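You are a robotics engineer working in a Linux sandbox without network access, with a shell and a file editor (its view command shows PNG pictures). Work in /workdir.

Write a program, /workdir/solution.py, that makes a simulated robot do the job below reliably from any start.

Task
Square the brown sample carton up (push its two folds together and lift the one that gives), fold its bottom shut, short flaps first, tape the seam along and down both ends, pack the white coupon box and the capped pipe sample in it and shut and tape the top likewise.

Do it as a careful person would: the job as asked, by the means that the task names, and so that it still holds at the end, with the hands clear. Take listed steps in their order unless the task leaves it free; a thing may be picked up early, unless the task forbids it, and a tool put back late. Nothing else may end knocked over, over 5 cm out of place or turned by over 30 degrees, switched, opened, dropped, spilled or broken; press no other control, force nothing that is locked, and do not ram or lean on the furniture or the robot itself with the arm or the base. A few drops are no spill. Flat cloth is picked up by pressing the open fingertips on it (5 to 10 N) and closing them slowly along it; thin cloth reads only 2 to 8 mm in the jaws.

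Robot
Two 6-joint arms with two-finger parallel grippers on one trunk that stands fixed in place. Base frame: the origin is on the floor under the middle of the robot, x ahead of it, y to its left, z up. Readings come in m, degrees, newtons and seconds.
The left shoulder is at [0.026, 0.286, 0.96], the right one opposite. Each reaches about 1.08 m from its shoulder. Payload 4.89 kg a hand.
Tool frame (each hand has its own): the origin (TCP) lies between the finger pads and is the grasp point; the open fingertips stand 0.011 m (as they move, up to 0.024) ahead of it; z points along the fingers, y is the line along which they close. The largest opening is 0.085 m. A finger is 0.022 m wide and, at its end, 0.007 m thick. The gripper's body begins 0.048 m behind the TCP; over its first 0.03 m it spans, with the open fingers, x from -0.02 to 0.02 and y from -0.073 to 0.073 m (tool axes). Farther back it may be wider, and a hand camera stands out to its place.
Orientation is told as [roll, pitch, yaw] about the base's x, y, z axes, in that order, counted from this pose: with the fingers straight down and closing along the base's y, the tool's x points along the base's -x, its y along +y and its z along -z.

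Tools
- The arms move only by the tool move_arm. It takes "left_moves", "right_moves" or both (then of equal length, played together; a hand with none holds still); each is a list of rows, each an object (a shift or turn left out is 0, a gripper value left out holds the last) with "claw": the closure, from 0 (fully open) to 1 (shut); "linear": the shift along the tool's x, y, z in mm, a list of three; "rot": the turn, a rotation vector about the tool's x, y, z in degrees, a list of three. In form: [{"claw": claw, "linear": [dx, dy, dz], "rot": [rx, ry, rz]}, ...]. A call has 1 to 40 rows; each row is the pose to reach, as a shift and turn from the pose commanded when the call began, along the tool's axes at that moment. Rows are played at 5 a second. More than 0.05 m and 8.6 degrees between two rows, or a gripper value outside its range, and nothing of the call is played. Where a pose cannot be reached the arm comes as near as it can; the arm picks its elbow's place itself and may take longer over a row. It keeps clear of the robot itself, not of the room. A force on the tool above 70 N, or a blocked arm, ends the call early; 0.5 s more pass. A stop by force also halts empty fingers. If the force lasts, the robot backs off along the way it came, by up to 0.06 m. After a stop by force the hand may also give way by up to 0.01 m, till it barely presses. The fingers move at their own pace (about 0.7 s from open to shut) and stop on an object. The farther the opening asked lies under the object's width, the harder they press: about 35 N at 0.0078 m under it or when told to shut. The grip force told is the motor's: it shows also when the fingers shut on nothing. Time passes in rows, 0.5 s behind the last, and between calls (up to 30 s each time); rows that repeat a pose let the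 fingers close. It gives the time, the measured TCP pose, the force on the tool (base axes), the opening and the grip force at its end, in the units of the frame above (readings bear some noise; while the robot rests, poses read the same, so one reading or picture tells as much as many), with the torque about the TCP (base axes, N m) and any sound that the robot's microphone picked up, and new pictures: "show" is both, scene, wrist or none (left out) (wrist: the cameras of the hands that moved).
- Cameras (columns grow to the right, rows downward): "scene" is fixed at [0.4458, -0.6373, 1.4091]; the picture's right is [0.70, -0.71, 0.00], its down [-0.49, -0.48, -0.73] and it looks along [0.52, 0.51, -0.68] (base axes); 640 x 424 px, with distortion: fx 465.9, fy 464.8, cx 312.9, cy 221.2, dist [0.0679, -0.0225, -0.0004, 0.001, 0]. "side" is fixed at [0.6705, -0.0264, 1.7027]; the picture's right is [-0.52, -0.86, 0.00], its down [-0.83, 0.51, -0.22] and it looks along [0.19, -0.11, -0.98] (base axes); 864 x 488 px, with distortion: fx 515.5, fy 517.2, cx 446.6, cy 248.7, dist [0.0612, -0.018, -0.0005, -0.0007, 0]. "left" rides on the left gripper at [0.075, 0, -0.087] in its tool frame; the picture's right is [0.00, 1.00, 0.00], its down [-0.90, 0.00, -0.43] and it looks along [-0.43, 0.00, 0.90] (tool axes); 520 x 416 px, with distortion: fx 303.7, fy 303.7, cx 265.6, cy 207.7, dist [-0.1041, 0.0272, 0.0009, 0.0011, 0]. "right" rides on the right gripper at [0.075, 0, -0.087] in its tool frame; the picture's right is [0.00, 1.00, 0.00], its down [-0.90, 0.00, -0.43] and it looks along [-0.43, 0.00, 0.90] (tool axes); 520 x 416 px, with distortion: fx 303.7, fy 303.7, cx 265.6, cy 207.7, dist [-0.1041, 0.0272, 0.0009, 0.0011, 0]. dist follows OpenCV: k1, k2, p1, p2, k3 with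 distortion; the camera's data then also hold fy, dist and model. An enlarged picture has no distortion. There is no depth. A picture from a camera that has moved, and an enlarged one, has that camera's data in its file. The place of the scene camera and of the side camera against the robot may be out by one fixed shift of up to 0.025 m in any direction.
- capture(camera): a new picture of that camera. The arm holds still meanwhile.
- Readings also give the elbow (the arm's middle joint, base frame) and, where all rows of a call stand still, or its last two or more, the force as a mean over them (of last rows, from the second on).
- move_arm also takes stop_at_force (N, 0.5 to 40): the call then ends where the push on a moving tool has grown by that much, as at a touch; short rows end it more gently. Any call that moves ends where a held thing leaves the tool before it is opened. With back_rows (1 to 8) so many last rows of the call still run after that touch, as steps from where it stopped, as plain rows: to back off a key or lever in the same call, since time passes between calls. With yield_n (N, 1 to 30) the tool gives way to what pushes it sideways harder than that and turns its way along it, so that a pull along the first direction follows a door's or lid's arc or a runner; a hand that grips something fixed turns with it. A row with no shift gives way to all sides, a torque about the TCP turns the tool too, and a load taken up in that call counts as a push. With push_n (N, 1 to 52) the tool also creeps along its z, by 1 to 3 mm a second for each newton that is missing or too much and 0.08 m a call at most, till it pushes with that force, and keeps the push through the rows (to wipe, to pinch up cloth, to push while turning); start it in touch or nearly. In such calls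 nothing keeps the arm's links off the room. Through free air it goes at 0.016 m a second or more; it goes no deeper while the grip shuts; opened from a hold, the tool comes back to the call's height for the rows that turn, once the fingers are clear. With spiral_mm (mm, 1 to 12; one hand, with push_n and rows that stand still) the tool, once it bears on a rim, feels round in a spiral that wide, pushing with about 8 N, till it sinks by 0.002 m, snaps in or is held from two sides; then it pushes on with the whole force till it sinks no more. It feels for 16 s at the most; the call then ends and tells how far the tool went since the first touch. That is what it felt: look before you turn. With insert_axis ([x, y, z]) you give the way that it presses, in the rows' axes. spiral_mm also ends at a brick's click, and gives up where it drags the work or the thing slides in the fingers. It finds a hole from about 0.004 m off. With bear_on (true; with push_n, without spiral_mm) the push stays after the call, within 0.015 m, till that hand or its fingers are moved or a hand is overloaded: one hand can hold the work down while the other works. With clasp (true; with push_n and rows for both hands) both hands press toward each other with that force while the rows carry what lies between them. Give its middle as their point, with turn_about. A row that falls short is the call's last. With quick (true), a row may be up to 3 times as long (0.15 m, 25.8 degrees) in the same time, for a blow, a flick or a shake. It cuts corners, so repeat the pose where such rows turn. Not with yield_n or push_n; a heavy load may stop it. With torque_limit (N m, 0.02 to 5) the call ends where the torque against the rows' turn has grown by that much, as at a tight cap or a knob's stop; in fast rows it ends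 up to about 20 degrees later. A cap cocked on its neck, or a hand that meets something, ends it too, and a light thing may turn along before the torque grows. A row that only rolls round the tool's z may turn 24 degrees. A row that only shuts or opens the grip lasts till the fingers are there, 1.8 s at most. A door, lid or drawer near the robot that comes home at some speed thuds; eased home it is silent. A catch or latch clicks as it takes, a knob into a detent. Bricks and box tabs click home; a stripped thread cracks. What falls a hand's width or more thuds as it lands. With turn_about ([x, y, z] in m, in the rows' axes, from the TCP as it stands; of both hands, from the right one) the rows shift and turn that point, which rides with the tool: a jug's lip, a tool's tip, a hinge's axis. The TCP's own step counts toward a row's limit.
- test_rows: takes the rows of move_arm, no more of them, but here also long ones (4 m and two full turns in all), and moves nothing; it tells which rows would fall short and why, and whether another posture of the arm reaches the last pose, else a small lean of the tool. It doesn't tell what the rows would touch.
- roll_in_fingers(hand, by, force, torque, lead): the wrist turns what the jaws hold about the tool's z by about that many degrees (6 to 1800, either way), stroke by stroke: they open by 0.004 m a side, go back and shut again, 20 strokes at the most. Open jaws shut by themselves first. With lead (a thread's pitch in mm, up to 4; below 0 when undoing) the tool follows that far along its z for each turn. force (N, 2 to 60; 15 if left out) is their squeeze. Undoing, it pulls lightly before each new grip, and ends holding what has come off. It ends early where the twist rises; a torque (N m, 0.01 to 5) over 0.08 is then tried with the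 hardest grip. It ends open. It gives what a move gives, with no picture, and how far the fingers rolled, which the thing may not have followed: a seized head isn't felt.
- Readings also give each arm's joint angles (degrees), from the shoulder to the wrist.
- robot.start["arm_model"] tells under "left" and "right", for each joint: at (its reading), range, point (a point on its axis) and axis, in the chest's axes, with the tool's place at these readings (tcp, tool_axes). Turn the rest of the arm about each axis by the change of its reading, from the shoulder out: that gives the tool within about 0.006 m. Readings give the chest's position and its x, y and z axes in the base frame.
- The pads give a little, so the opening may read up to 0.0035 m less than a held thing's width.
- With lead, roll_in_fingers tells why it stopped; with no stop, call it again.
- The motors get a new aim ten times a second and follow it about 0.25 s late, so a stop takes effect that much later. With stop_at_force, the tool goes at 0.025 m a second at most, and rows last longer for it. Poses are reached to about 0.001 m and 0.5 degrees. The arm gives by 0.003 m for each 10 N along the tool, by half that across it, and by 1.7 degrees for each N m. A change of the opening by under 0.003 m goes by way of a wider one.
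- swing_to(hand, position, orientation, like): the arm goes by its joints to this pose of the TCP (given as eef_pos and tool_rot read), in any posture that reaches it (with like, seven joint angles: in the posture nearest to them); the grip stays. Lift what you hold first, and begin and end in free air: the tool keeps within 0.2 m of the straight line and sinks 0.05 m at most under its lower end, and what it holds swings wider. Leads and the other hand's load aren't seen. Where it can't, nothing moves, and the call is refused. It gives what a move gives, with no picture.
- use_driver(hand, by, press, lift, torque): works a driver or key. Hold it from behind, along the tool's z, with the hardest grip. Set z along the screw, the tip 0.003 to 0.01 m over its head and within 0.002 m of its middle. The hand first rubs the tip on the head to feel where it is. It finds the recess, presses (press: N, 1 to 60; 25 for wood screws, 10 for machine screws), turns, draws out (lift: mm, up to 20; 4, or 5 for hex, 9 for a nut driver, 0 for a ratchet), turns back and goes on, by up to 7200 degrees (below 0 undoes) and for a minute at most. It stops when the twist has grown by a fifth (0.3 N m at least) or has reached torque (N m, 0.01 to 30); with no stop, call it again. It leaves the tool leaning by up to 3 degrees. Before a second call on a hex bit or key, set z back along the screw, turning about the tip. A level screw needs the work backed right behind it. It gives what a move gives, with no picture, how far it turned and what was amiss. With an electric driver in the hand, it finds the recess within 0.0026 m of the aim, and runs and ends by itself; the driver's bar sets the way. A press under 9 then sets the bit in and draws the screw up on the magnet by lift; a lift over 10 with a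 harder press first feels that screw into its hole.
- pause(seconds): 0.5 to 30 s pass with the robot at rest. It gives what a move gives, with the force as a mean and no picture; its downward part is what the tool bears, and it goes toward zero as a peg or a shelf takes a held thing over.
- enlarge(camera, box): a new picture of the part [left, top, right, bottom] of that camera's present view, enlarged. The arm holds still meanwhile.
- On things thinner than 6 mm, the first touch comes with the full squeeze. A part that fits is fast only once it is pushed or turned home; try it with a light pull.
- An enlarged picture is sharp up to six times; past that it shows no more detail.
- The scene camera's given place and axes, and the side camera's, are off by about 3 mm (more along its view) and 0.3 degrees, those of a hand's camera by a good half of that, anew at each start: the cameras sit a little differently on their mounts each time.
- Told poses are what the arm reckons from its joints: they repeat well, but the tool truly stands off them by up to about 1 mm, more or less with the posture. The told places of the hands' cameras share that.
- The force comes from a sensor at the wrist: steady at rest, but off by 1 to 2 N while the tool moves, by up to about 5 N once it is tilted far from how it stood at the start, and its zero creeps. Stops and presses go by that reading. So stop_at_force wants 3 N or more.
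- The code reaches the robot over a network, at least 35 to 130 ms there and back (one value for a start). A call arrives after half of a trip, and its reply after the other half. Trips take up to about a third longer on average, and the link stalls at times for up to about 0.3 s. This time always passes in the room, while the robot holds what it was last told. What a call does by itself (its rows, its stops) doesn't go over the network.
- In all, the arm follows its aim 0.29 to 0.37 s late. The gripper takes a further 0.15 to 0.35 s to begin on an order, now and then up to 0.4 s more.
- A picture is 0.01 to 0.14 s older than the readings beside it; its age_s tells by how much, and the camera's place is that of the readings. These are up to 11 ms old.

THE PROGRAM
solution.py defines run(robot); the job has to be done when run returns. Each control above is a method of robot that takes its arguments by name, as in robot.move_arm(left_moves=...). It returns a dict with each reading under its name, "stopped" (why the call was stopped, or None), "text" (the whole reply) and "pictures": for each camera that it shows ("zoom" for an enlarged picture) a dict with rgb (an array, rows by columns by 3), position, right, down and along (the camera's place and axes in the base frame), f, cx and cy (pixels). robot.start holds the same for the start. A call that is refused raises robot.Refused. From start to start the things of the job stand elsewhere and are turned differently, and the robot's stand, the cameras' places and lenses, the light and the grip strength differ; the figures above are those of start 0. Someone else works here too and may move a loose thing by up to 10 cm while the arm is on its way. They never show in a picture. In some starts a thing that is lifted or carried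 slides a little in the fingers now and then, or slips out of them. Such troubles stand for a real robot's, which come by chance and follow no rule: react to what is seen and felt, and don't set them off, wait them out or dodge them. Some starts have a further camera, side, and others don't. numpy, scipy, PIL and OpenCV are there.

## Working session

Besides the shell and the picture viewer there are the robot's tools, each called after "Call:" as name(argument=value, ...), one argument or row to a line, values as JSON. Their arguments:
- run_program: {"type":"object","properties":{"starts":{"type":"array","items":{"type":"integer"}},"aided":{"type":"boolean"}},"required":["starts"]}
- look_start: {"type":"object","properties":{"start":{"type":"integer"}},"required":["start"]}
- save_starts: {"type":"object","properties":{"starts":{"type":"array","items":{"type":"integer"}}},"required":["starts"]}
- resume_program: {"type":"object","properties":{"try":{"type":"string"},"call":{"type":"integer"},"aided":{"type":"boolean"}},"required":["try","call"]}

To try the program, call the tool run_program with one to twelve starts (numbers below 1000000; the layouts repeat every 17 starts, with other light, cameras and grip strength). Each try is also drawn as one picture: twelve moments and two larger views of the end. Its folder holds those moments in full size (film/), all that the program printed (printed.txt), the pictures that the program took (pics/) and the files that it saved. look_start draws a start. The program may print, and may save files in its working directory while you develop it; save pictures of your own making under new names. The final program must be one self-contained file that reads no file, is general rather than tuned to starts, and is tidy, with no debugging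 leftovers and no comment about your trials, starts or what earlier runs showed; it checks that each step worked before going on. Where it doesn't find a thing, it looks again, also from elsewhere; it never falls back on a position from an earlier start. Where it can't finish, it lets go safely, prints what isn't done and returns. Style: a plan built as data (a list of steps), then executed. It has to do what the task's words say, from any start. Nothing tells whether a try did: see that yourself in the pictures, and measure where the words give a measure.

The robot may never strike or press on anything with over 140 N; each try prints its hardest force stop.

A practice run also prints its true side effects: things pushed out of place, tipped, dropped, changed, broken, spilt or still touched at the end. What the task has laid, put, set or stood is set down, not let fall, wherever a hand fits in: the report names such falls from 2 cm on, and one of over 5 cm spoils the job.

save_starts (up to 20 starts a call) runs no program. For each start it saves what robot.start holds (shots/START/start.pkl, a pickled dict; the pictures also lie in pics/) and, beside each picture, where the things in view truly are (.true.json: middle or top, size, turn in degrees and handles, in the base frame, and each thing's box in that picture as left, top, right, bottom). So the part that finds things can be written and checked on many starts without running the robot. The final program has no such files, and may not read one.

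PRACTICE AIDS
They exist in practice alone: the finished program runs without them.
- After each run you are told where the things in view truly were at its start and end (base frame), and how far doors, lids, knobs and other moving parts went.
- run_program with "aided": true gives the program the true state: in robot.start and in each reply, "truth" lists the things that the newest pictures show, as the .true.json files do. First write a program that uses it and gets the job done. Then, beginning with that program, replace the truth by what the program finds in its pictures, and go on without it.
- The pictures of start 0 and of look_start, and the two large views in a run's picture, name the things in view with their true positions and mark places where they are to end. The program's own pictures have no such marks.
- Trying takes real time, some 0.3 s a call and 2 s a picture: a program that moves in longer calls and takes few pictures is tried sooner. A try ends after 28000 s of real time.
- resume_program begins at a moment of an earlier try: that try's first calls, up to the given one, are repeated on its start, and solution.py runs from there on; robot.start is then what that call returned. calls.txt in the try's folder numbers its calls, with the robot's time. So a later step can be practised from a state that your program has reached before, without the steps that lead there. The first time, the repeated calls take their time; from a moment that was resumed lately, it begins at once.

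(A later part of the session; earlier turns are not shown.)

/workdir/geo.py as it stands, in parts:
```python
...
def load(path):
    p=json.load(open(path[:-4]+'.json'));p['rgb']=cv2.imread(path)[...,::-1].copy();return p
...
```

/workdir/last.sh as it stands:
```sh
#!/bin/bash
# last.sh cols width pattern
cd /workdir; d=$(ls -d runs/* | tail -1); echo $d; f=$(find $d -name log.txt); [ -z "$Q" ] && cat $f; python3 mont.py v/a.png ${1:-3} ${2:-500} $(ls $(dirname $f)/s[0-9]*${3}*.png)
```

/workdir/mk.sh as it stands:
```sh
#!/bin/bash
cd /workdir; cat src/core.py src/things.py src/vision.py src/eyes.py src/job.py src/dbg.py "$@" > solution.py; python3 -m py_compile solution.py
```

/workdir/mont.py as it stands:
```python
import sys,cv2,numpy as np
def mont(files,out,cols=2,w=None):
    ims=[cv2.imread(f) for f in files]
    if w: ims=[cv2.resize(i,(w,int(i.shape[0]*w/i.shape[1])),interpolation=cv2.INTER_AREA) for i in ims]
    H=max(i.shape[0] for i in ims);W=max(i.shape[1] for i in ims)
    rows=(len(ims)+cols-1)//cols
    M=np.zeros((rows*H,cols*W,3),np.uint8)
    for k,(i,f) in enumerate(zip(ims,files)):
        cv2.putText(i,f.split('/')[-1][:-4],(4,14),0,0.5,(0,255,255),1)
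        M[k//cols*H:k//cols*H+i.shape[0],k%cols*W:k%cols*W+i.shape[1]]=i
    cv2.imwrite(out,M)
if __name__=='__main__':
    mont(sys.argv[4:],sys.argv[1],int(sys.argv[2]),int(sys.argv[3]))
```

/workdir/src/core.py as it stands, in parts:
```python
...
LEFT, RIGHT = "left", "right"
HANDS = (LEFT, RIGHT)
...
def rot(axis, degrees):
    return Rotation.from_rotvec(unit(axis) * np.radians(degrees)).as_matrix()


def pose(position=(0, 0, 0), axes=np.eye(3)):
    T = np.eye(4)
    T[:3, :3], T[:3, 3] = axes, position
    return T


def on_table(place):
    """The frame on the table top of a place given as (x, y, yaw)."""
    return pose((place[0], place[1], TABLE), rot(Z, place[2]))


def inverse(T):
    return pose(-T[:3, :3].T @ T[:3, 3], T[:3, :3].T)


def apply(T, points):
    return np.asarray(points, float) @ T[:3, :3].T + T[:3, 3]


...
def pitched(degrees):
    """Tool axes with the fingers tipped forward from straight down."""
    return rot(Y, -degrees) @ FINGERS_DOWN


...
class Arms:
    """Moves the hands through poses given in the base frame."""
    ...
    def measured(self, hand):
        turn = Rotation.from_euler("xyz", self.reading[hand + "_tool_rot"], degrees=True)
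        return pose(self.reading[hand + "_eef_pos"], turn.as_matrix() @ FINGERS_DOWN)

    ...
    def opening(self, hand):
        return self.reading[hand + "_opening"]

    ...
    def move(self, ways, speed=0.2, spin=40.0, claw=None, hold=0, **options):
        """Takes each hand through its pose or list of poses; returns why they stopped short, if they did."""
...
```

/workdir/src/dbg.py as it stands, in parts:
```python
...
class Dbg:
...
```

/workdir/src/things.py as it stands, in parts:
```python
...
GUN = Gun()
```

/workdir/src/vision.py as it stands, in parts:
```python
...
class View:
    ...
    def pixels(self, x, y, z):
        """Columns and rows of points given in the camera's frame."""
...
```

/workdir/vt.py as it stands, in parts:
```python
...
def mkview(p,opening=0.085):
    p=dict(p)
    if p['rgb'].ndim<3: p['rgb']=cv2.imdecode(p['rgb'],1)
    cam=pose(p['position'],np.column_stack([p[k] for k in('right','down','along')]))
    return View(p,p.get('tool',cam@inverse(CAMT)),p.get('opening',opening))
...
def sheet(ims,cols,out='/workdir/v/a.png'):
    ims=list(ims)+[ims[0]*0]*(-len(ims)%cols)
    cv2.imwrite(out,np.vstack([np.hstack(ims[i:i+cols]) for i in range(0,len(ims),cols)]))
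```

Call:
resume_program(
  try="028_start1",
  call=104,
  aided=true,
)

```text
start 1: the program ran to its end; ended at 270 s after 14 calls; force stops 0; side effects: sample carton back bottom is still touched; sample carton front bottom is still touched; tape gun is still touched; picture: runs/030_start1/film.png
truly, at the start (base frame, m): brown sample carton middle [0.797, -0.136, 0.742], turned -76.0 degrees; white coupon box middle [0.664, 0.089, 0.756], turned -53.0 degrees; brown sample carton inside top [0.753, -0.147, 0.818], turned -76.0 degrees; capped pipe sample middle [0.792, 0.222, 0.762], turned -123.0 degrees; brown sample carton back bottom flap middle [0.748, -0.303, 0.751], turned to 0.0 degrees (shut 90.0, open 0.0); brown sample carton front bottom flap middle [0.711, -0.158, 0.742], turned to 0.0 degrees (shut 90.0, open 0.0); brown sample carton left bottom flap middle [0.706, -0.123, 0.748], turned to 0.0 degrees (shut 90.0, open 0.0); brown sample carton back wall middle [0.834, -0.281, 0.751], turned to 178.0 degrees (shut 90.0, open 0.0); brown sample carton left wall middle [0.788, -0.102, 0.748], turned to 2.0 degrees (shut 90.0, open 0.0)
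truly, at the end (base frame, m): brown sample carton middle [0.736, 0.02, 0.866], turned 179.0 degrees; white coupon box middle [0.658, 0.196, 0.756], turned 0.0 degrees; brown sample carton inside top [0.735, -0.056, 0.911], turned 179.0 degrees; capped pipe sample middle [0.792, 0.222, 0.762], turned -123.0 degrees; brown sample carton right bottom flap middle [0.662, -0.054, 0.913], turned to 90.0 degrees (shut 90.0, open 0.0); brown sample carton front bottom flap middle [0.736, -0.018, 0.917], turned to 90.3 degrees (shut 90.0, open 0.0); brown sample carton back bottom flap middle [0.737, -0.095, 0.917], turned to 90.3 degrees (shut 90.0, open 0.0); brown sample carton right wall middle [0.624, -0.054, 0.866], turned to 91.0 degrees (shut 90.0, open 0.0); red tape gun middle [0.902, -0.072, 1.051], turned 39.0 degrees; brown sample carton back wall middle [0.736, -0.133, 0.866], turned to 89.0 degrees (shut 90.0, open 0.0); brown sample carton left bottom flap middle [0.81, -0.059, 0.913], turned to 90.0 degrees (shut 90.0, open 0.0); brown sample carton right top flap middle [0.624, -0.054, 0.781], turned to -0.0 degrees (shut 90.0, open 0.0); brown sample carton front top flap middle [0.736, 0.02, 0.778], turned to 0.7 degrees (shut 90.0, open 0.0); brown sample carton left wall middle [0.848, -0.059, 0.866], turned to 91.0 degrees (shut 90.0, open 0.0); brown sample carton left top flap middle [0.848, -0.059, 0.782], turned to 0.0 degrees (shut 90.0, open 0.0); leaflet middle [1.171, -0.104, 0.873], turned -95.0 degrees
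truly, parts that move: brown sample carton back bottom flap turns from 90 (shut) to 0 (open) degrees: 0 at the start, 0 to 90.3 on the way, 90.3 at the end; brown sample carton front bottom flap turns from 90 (shut) to 0 (open) degrees: 0 at the start, 0 to 90.3 on the way, 90.3 at the end; brown sample carton left bottom flap turns from 90 (shut) to 0 (open) degrees: 0 at the start, 0 to 90 on the way, 90 at the end; brown sample carton back wall turns from 90 (shut) to 0 (open) degrees: 178 at the start, 89 to 178 on the way, 89 at the end; brown sample carton left wall turns from 90 (shut) to 0 (open) degrees: 2 at the start, 2 to 91 on the way, 91 at the end; brown sample carton right bottom flap turns from 90 (shut) to 0 (open) degrees: 90 at the start, 90 to 90 on the way, 90 at the end; brown sample carton right wall turns from 90 (shut) to 0 (open) degrees: 90.9 at the start, 90.9 to 91 on the way, 91 at the end; brown sample carton right top flap turns from 90 (shut) to 0 (open) degrees: -0 at the start, -0 to -0 on the way, -0 at the end
```

```bash
cd /workdir && ./last.sh 4 450 | sed 's/ W=.*//'
```

```text
runs/030_start1
#1  L[674,-57,931] F[0.2,1.4,16.6] o86.9 R[858,-58,1112] F[4.3,0.9,0.9] o22.3
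{'name': 'red tape gun', 'centre': [0.886, -0.052, 1.053], 'size': [0.307, 0.125, 0.058], 'yaw': 34.0, 'tilt': 97, 'foot_top_z': [0.889, 1.218], 'handles': [[0.852, -0.063, 1.141]]}
[ 0.0056 -0.0009  0.0352] [0.0979 0.018  0.0237]
shift
#3  L[675,-57,931] F[0.5,0.9,16.9] o86.9 R[876,-77,1111] F[-1.3,1.2,1.8] o22.1
#4  L[674,-57,931] F[0.7,1.3,16.8] o86.9 R[875,-77,1066] F[-0.7,1.0,2.1] o22.1
#5  L[674,-57,931] F[0.4,1.2,16.9] o86.9 R[858,-77,1067] F[4.9,1.6,1.9] o22.3
#6  L[674,-57,931] F[0.2,1.5,16.9] o86.9 R[857,-77,1077] F[4.3,1.2,1.1] o22.3 | heard: rip
#7  L[674,-57,931] F[0.2,1.4,17.0] o86.9 R[856,-77,1087] F[4.4,1.2,1.3] o22.3 | heard: rip
#8  L[674,-57,931] F[0.1,1.5,16.9] o86.9 R[855,-78,1098] F[5.4,0.8,1.1] o22.3
#9  L[674,-57,931] F[-0.2,1.1,16.9] o86.9 R[855,-78,1107] F[5.3,1.2,1.0] o22.3 | heard: rip
#10  L[674,-57,931] F[0.5,1.1,16.9] o86.9 R[876,-77,1111] F[-0.2,1.0,2.3] o22.1
  snap b #14
```

View /workdir/v/a.png

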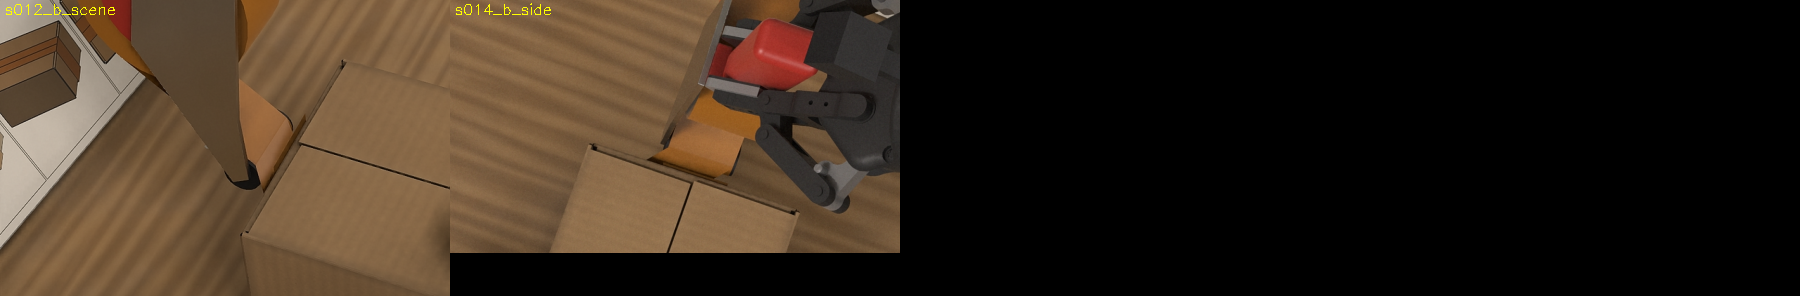

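```bash
cd /workdir
cat > exp/e15.py <<'EOF'
import pickle
def run(robot):
    R=Dbg(robot); A=Arms(R); A.holding={RIGHT}
    nose_down = np.column_stack([-Z, X, -Y]); out=[]
    def gun(yaw): return pose([0.72,-0.2,1.1],rot(Z,yaw)@nose_down)@pose([-0.12,-0.01,-0.029])@GUN.grasp
    for yaw,az,p in ((0,90,60),(20,60,60),(45,45,60),(45,45,35),(-30,105,55)):
        ax=rot(Z,-az)@pitched(p); eye=np.array([0.72,-0.2,1.1])-ax@[-0.59,0,0.81]*0.27
        R.p(A.move({RIGHT:gun(yaw),LEFT:pose(eye-ax@[0.075,0,-0.087],ax)},hold=4))
        d={h:dict(R.capture(camera=h)['pictures'][h],tool=A.measured(h),opening=A.opening(h)) for h in HANDS}
        d['truth']=R.truth['red tape gun']; out.append(d); R.p(d['truth'])
        cv2.imwrite('s%03d.png'%R.n,d[LEFT]['rgb'][...,::-1])
    pickle.dump(out,open('gun.pkl','wb'))
EOF
./mk.sh exp/e15.py
```

```text
(no output)
```

Call:
resume_program(
  try="028_start4",
  call=90,
  aided=true,
)

```text
start 4: the program ran to its end; ended at 251 s after 15 calls; force stops 0; side effects: tape gun is still touched; picture: runs/031_start4/film.png
truly, at the start (base frame, m): brown sample carton middle [0.857, -0.057, 0.742], turned -83.0 degrees; white coupon box middle [0.998, 0.248, 0.756], turned -28.0 degrees; brown sample carton inside top [0.813, -0.062, 0.818], turned -83.0 degrees; capped pipe sample middle [0.815, 0.23, 0.762], turned -21.0 degrees; brown sample carton front bottom flap middle [0.769, -0.067, 0.742], turned to 0.0 degrees (shut 90.0, open 0.0); brown sample carton left bottom flap middle [0.768, -0.032, 0.748], turned to 0.0 degrees (shut 90.0, open 0.0); brown sample carton back bottom flap middle [0.787, -0.216, 0.751], turned to 0.0 degrees (shut 90.0, open 0.0); brown sample carton right bottom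 flap middle [0.795, -0.25, 0.744], turned to -0.0 degrees (shut 90.0, open 0.0); brown sample carton left wall middle [0.853, -0.022, 0.748], turned to 2.0 degrees (shut 90.0, open 0.0); brown sample carton back wall middle [0.875, -0.205, 0.751], turned to 178.0 degrees (shut 90.0, open 0.0)
truly, at the end (base frame, m): brown sample carton middle [0.738, 0.039, 0.866], turned 179.0 degrees; white coupon box middle [0.686, 0.201, 0.756], turned 0.0 degrees; brown sample carton inside top [0.736, -0.038, 0.911], turned 179.0 degrees; capped pipe sample middle [0.815, 0.23, 0.762], turned -21.0 degrees; red tape gun middle [0.726, -0.203, 1.126], turned 77.0 degrees; brown sample carton back bottom flap middle [0.733, -0.087, 0.943], turned to 47.3 degrees (shut 90.0, open 0.0); brown sample carton front bottom flap middle [0.738, 0.011, 0.943], turned to 47.5 degrees (shut 90.0, open 0.0); brown sample carton left bottom flap middle [0.809, -0.039, 0.915], turned to 87.3 degrees (shut 90.0, open 0.0); brown sample carton right bottom flap middle [0.662, -0.036, 0.915], turned to 87.3 degrees (shut 90.0, open 0.0); brown sample carton back wall middle [0.733, -0.115, 0.866], turned to 90.7 degrees (shut 90.0, open 0.0); brown sample carton left wall middle [0.847, -0.041, 0.866], turned to 89.3 degrees (shut 90.0, open 0.0); brown sample carton right wall middle [0.624, -0.035, 0.866], turned to 89.3 degrees (shut 90.0, open 0.0); brown sample carton left top flap middle [0.847, -0.041, 0.782], turned to 0.0 degrees (shut 90.0, open 0.0); brown sample carton back top flap middle [0.733, -0.114, 0.778], turned to 1.1 degrees (shut 90.0, open 0.0); brown sample carton front top flap middle [0.738, 0.038, 0.778], turned to 1.0 degrees (shut 90.0, open 0.0); brown sample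 carton right top flap middle [0.624, -0.035, 0.782], turned to -0.0 degrees (shut 90.0, open 0.0)
truly, parts that move: brown sample carton front bottom flap turns from 90 (shut) to 0 (open) degrees: 0 at the start, -0.5 to 90.3 on the way, 47.5 at the end; brown sample carton left bottom flap turns from 90 (shut) to 0 (open) degrees: 0 at the start, -2.2 to 157.9 on the way, 87.3 at the end; brown sample carton back bottom flap turns from 90 (shut) to 0 (open) degrees: 0 at the start, 0 to 90.3 on the way, 47.3 at the end; brown sample carton right bottom flap turns from 90 (shut) to 0 (open) degrees: -0 at the start, -0.8 to 157.3 on the way, 87.3 at the end; brown sample carton left wall turns from 90 (shut) to 0 (open) degrees: 2 at the start, 2 to 135 on the way, 89.3 at the end; brown sample carton back wall turns from 90 (shut) to 0 (open) degrees: 178 at the start, 45 to 178 on the way, 90.7 at the end; brown sample carton left top flap turns from 90 (shut) to 0 (open) degrees: 0 at the start, 0 to 0 on the way, 0 at the end; brown sample carton front top flap turns from 90 (shut) to 0 (open) degrees: 0 at the start, 0 to 2.4 on the way, 1 at the end
```

```bash
cd /workdir && ./last.sh 3 620 | sed 's/ W=.*//'
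```

```text
runs/031_start4
#1  L[720,-44,1094] F[-0.7,-1.8,-0.8] o85.2 R[710,-201,1184] F[-1.0,1.4,-3.8] o22.0
None
{'name': 'red tape gun', 'centre': [0.728, -0.2, 1.126], 'size': [0.307, 0.125, 0.058], 'yaw': 55.0, 'tilt': 90, 'foot_top_z': [0.972, 1.28], 'handles': [[0.71, -0.2, 1.219]]}
#4  L[642,-65,1094] F[-0.2,-0.9,-0.2] o85.2 R[711,-204,1184] F[-1.5,1.7,-3.3] o22.0
None
{'name': 'red tape gun', 'centre': [0.727, -0.197, 1.126], 'size': [0.307, 0.125, 0.058], 'yaw': 83.0, 'tilt': 90, 'foot_top_z': [0.972, 1.28], 'handles': [[0.711, -0.204, 1.219]]}
#7  L[610,-90,1094] F[1.4,-0.3,-0.8] o85.2 R[711,-206,1183] F[-1.1,1.5,-4.1] o22.0 | right hand out of reach, approached as far as the arm can: row 4 (row 4: joint 3 at its end (1 is at the shoulder); short by 0.003 m and 7.0 degrees)
the pose is out of reach
{'name': 'red tape gun', 'centre': [0.724, -0.195, 1.124], 'size': [0.307, 0.125, 0.058], 'yaw': 67.0, 'tilt': 90, 'foot_top_z': [0.97, 1.279], 'handles': [[0.71, -0.206, 1.218]]}
#10  L[614,-94,1127] F[0.5,-1.1,-0.6] o85.2 R[710,-207,1182] F[-1.2,1.4,-3.5] o22.0 | right hand out of reach, approached as far as the arm can: row 2 (row 2: joint 3 at its end (1 is at the shoulder); short by 0.003 m and 3.0 degrees)
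the pose is out of reach
{'name': 'red tape gun', 'centre': [0.723, -0.195, 1.124], 'size': [0.307, 0.125, 0.058], 'yaw': 40.0, 'tilt': 90, 'foot_top_z': [0.969, 1.278], 'handles': [[0.709, -0.207, 1.217]]}
#13  L[764,-52,1090] F[-1.0,-3.3,-0.3] o85.2 R[711,-195,1185] F[0.3,1.1,-4.6] o22.0
None
{'name': 'red tape gun', 'centre': [0.726, -0.203, 1.126], 'size': [0.307, 0.125, 0.058], 'yaw': 77.0, 'tilt': 90, 'foot_top_z': [0.972, 1.279], 'handles': [[0.711, -0.195, 1.219]]}
```

View /workdir/v/a.png

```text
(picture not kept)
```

```bash
cd /workdir && cat > /tmp/g.py <<'EOF'
exec(open('/workdir/vt.py').read())
D=pickle.load(open(glob.glob('/workdir/runs/031*/**/gun.pkl',recursive=True)[0],'rb'))
def rect(v,G,z):
    xs=np.arange(-0.08,0.27,0.00025); ys=np.arange(0.09,-0.06,-0.00025)
    P=np.stack([*np.meshgrid(xs,ys),np.full((len(ys),len(xs)),z)],-1)
    u,w=v.pixels(*np.moveaxis(apply(inverse(v.camera)@G,P),-1,0))
    im=cv2.remap(v.picture['rgb'][...,::-1].copy(),u.astype('f4'),w.astype('f4'),cv2.INTER_CUBIC)
    for x in range(-80,270,20):
        c=(x+80)*4; cv2.line(im,(c,0),(c,599),(0,255,0),1); cv2.putText(im,str(x),(c+2,12),0,.4,(255,255,255))
    for y in range(-40,90,20):
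        c=(90-y)*4; cv2.line(im,(0,c),(1400,c),(0,255,0),1); cv2.putText(im,str(y),(2,c-2),0,.4,(255,255,255))
    return im
d=D[0]; G=d['right']['tool']@inverse(GUN.grasp); print(apply(inverse(G),d['truth']['handles'][0]),apply(inverse(G),d['truth']['centre']))
ims=[rect(mkview(d['left']),G,0.0)]
L=pickle.load(open(glob.glob('/workdir/runs/028_start1/**/look015.pkl',recursive=True)[0],'rb')); t=L['truth']['red tape gun']
ims.append(rect(mkview(L['pics']['right']),on_table(L['place']),0.044))
sheet(ims,1)
EOF
python3 /tmp/g.py
```

```text
[ 0.0005 -0.0003  0.0288] [0.0935 0.0179 0.0291]
```

View /workdir/v/a.png

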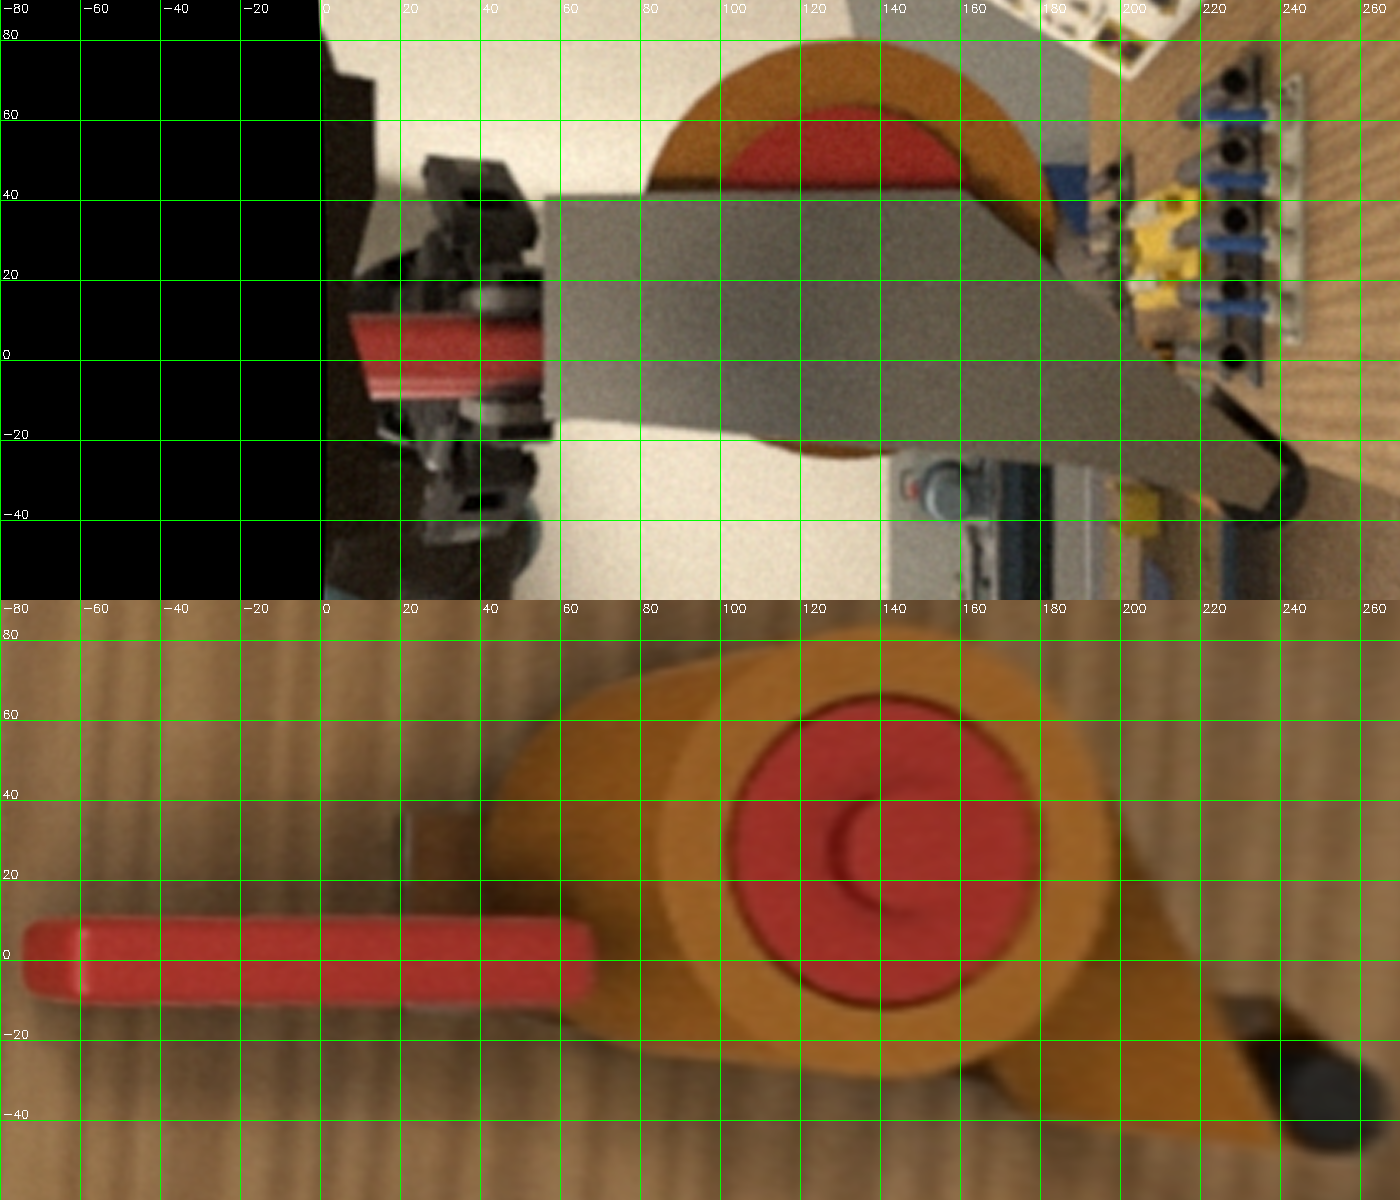

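```bash
cd /workdir; cat > /tmp/h.py <<'EOF'
exec(open('/workdir/vt.py').read())
from scipy.optimize import least_squares
data=[]
for f in sorted(glob.glob('/workdir/runs/02[158]*/**/look*.pkl',recursive=True)):
    L=pickle.load(open(f,'rb'))
    p=L['pics'].get('right')
    if p and 0.02<p['opening']<0.025 and L.get('kind') is None: data.append((f.split('/')[3]+f[-7:-4],p,L['truth']['red tape gun']))
D=pickle.load(open(glob.glob('/workdir/runs/031*/**/gun.pkl',recursive=True)[0],'rb')); data.append(('031',D[0]['right'],D[0]['truth']))
def rays(p):
    v=mkview(p); rgb=cv2.GaussianBlur(v.picture['rgb'].astype('f4'),(0,0),1)+15
    l=np.log(rgb); m=((l[...,0]-l[...,1]>0.45)&(l[...,1]-l[...,2]<0.45)).astype('u1')
    m=cv2.morphologyEx(m,cv2.MORPH_OPEN,np.ones((7,7)))
    c=max(cv2.findContours(m,cv2.RETR_EXTERNAL,cv2.CHAIN_APPROX_NONE)[0],key=cv2.contourArea)[::4,0]
    c=c[(c[:,1]>2)&(c[:,1]<300)]
    K=np.array([[p['f'],0,p['cx']],[0,p['fy'],p['cy']],[0,0,1]])
    n=cv2.undistortPoints(c[:,None].astype('f8'),K,np.array(p['dist']))[:,0]
    return inverse(p['tool'])@v.camera,np.c_[n,np.ones(len(n))],c,v
R=[rays(p) for _,p,_ in data]
def held(q): return pose([0.035+q[0],q[1],0.029+q[2]],rot(Y,q[3]*1000))@pose([-0.035,0,-0.029])
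depth=np.geomspace(0.012,0.2,120)
def res(q,r,dims):
    C=inverse(held(q))@GUN.grasp@r[0]
    P=apply(C,r[1][:,None]*depth[:,None])-[0.004,0,0.029]
    d=abs(P)-(np.array(dims[:3])-dims[3])
    s=np.linalg.norm(np.maximum(d,0),axis=2)+np.minimum(d.max(axis=2),0)-dims[3]
    return (s/depth).min(axis=1)*300
def fit(r,dims): return least_squares(res,np.zeros(4),args=(r,dims),loss='cauchy',f_scale=1.5,x_scale=0.001,diff_step=None)
def report(dims):
  for (n,p,t),r in zip(data,R):
    G=GUN.grasp@inverse(p['tool']); h,c=apply(G,t['handles'][0]),apply(G,t['centre']); tr=h+(c-h)*0.2355/0.0935
    o=fit(r,dims); print(n,(o.x*1000).round(1),'cost %.2f'%(o.cost/len(o.fun)),'roller',(apply(held(o.x),[.2355,0,.029])*1000).round(1)[[0,2]],'true',round((h[0]+c[0]-.0935)*500+235.5,1),round(tr[2]*1000,1))
from scipy.optimize import minimize
best=None
for hz in (0.013,0.014,0.015,0.016):
  for rr in (0.003,0.004,0.005):
    c=sum(fit(r,(0.064,0.011,hz,rr)).cost for r in R[::2]); print(hz,rr,round(c))
    if best is None or c<best[0]: best=(c,hz,rr)
report((0.064,0.011,*best[1:]))
ims=[]
for r in R[:12]:
    im=r[3].picture['rgb'][...,::-1].copy()
    for c in r[2]: cv2.circle(im,tuple(map(int,c)),2,(0,255,0),-1)
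    ims.append(cv2.resize(im,None,fx=.6,fy=.6))
sheet(ims,6)
EOF
python3 /tmp/h.py
```

```text
0.013 0.003 708
0.013 0.004 734
0.013 0.005 759
0.014 0.003 604
0.014 0.004 618
0.014 0.005 627
0.015 0.003 540
0.015 0.004 537
0.015 0.005 531
0.016 0.003 533
0.016 0.004 507
0.016 0.005 476
021_start0018 [ 1.7  2.   1.6 -1.3] cost 0.38 roller [237.2  35.2] true 236.3 29.5
021_start0019 [3.1 1.1 0.  2. ] cost 1.14 roller [238.5  22.1] true 238.3 24.3
025_start0018 [ 2.4  1.6  0.8 -1.6] cost 0.40 roller [237.8  35.4] true 236.9 30.0
025_start0019 [ 4.   0.4 -0.3  0.9] cost 0.69 roller [239.5  25.6] true 238.6 23.2
028_start1017 [-1.4 -2.3  2.6 -1. ] cost 0.41 roller [234.1  35.2] true 238.3 30.8
028_start1018 [ 2.1 -2.5  2.8  6.2] cost 0.32 roller [236.4  10. ] true 240.3 5.6
028_start2017 [-0.3 -2.1  0.8 -0.2] cost 0.50 roller [235.2  30.4] true 236.9 27.5
028_start2018 [ 2.2 -1.5  0.9  6.5] cost 0.35 roller [236.4   7.2] true 239.1 3.5
028_start4016 [ 1.2 -2.9  1.1 -0.5] cost 0.44 roller [236.7  32. ] true 235.3 29.0
028_start4017 [ 1.2 -2.   0.7 -0. ] cost 0.56 roller [236.7  29.8] true 236.1 29.8
028_start4019 [ 1.4 -0.3  1.1 -0.8] cost 0.50 roller [236.9  32.8] true 236.0 29.1
028_start4020 [ 1.6 -1.4  1.7 -0.3] cost 0.42 roller [237.1  31.6] true 236.5 25.3
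031 [ 1.1 -2.1  1.1 -0.3] cost 0.59 roller [236.6  31. ] true 235.7 29.4
```

View /workdir/v/a.png

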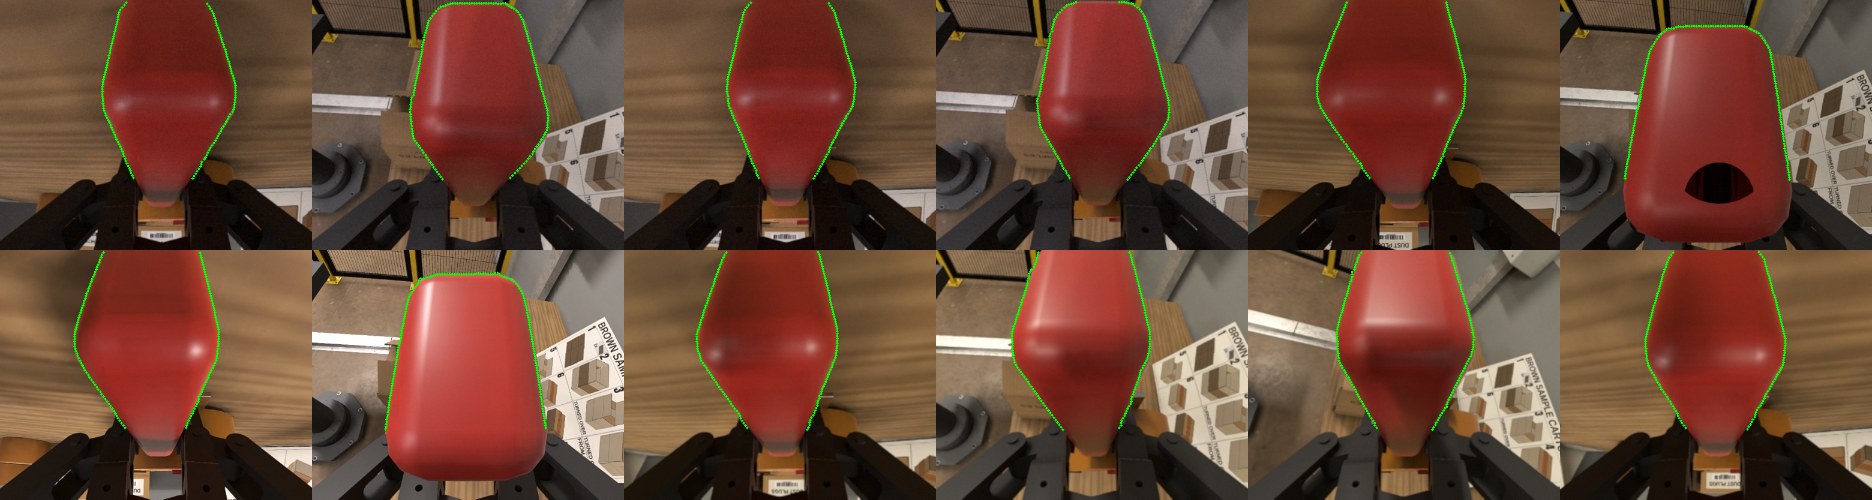

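```bash
cd /workdir && python3 - <<'EOF'
s=open('/tmp/h.py').read()
s=s[:s.index('best=None')]+'''
best=None
for hy in (0.0108,0.0112,0.0116):
 for hz in (0.016,0.017):
  for rr in (0.005,0.006,0.007):
    c=sum(fit(r,(0.064,hy,hz,rr)).cost for r in R); print(hy,hz,rr,round(c),end='; ')
    if best is None or c<best[0]: best=(c,hy,hz,rr)
print(best);report((0.064,*best[1:]))
'''
exec(s)
EOF
```

```text
0.0108 0.016 0.005 977; 0.0108 0.016 0.006 875; 0.0108 0.016 0.007 874; 0.0108 0.017 0.005 865; 0.0108 0.017 0.006 700; 0.0108 0.017 0.007 653; 0.0112 0.016 0.005 1108; 0.0112 0.016 0.006 1056; 0.0112 0.016 0.007 1067; 0.0112 0.017 0.005 947; 0.0112 0.017 0.006 804; 0.0112 0.017 0.007 745; 0.0116 0.016 0.005 1258; 0.0116 0.016 0.006 1228; 0.0116 0.016 0.007 1233; 0.0116 0.017 0.005 1042; 0.0116 0.017 0.006 957; 0.0116 0.017 0.007 907; (np.float64(653.4200438433652), 0.0108, 0.017, 0.007)
021_start0018 [-0.2  1.9  2.5 -1.5] cost 0.29 roller [235.2  36.7] true 236.3 29.5
021_start0019 [1.3 1.1 1.6 1.3] cost 0.31 roller [236.7  26. ] true 238.3 24.3
025_start0018 [ 0.4  1.5  1.8 -1.8] cost 0.31 roller [235.8  37. ] true 236.9 30.0
025_start0019 [2.  0.4 0.6 0.8] cost 0.27 roller [237.5  26.9] true 238.6 23.2
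028_start1017 [-3.2 -2.2  3.2 -1. ] cost 0.28 roller [232.3  35.8] true 238.3 30.8
028_start1018 [ 0.1 -2.4  4.   7.2] cost 0.23 roller [234.    7.9] true 240.3 5.6
028_start2017 [-2.1 -2.   1.5 -0.2] cost 0.38 roller [233.4  31.2] true 236.9 27.5
028_start2018 [ 0.3 -1.5  2.6  7.1] cost 0.21 roller [234.2   6.9] true 239.1 3.5
028_start4016 [-0.7 -2.8  1.9 -0.6] cost 0.35 roller [234.8  33. ] true 235.3 29.0
028_start4017 [-0.7 -1.9  1.3  0. ] cost 0.45 roller [234.8  30.2] true 236.1 29.8
028_start4019 [-0.5 -0.3  1.9 -0.8] cost 0.43 roller [234.9  33.6] true 236.0 29.1
028_start4020 [-0.3 -1.3  2.5 -0.4] cost 0.30 roller [235.2  32.8] true 236.5 25.3
031 [-0.8 -2.   1.8 -0.3] cost 0.49 roller [234.7  31.8] true 235.7 29.4
```

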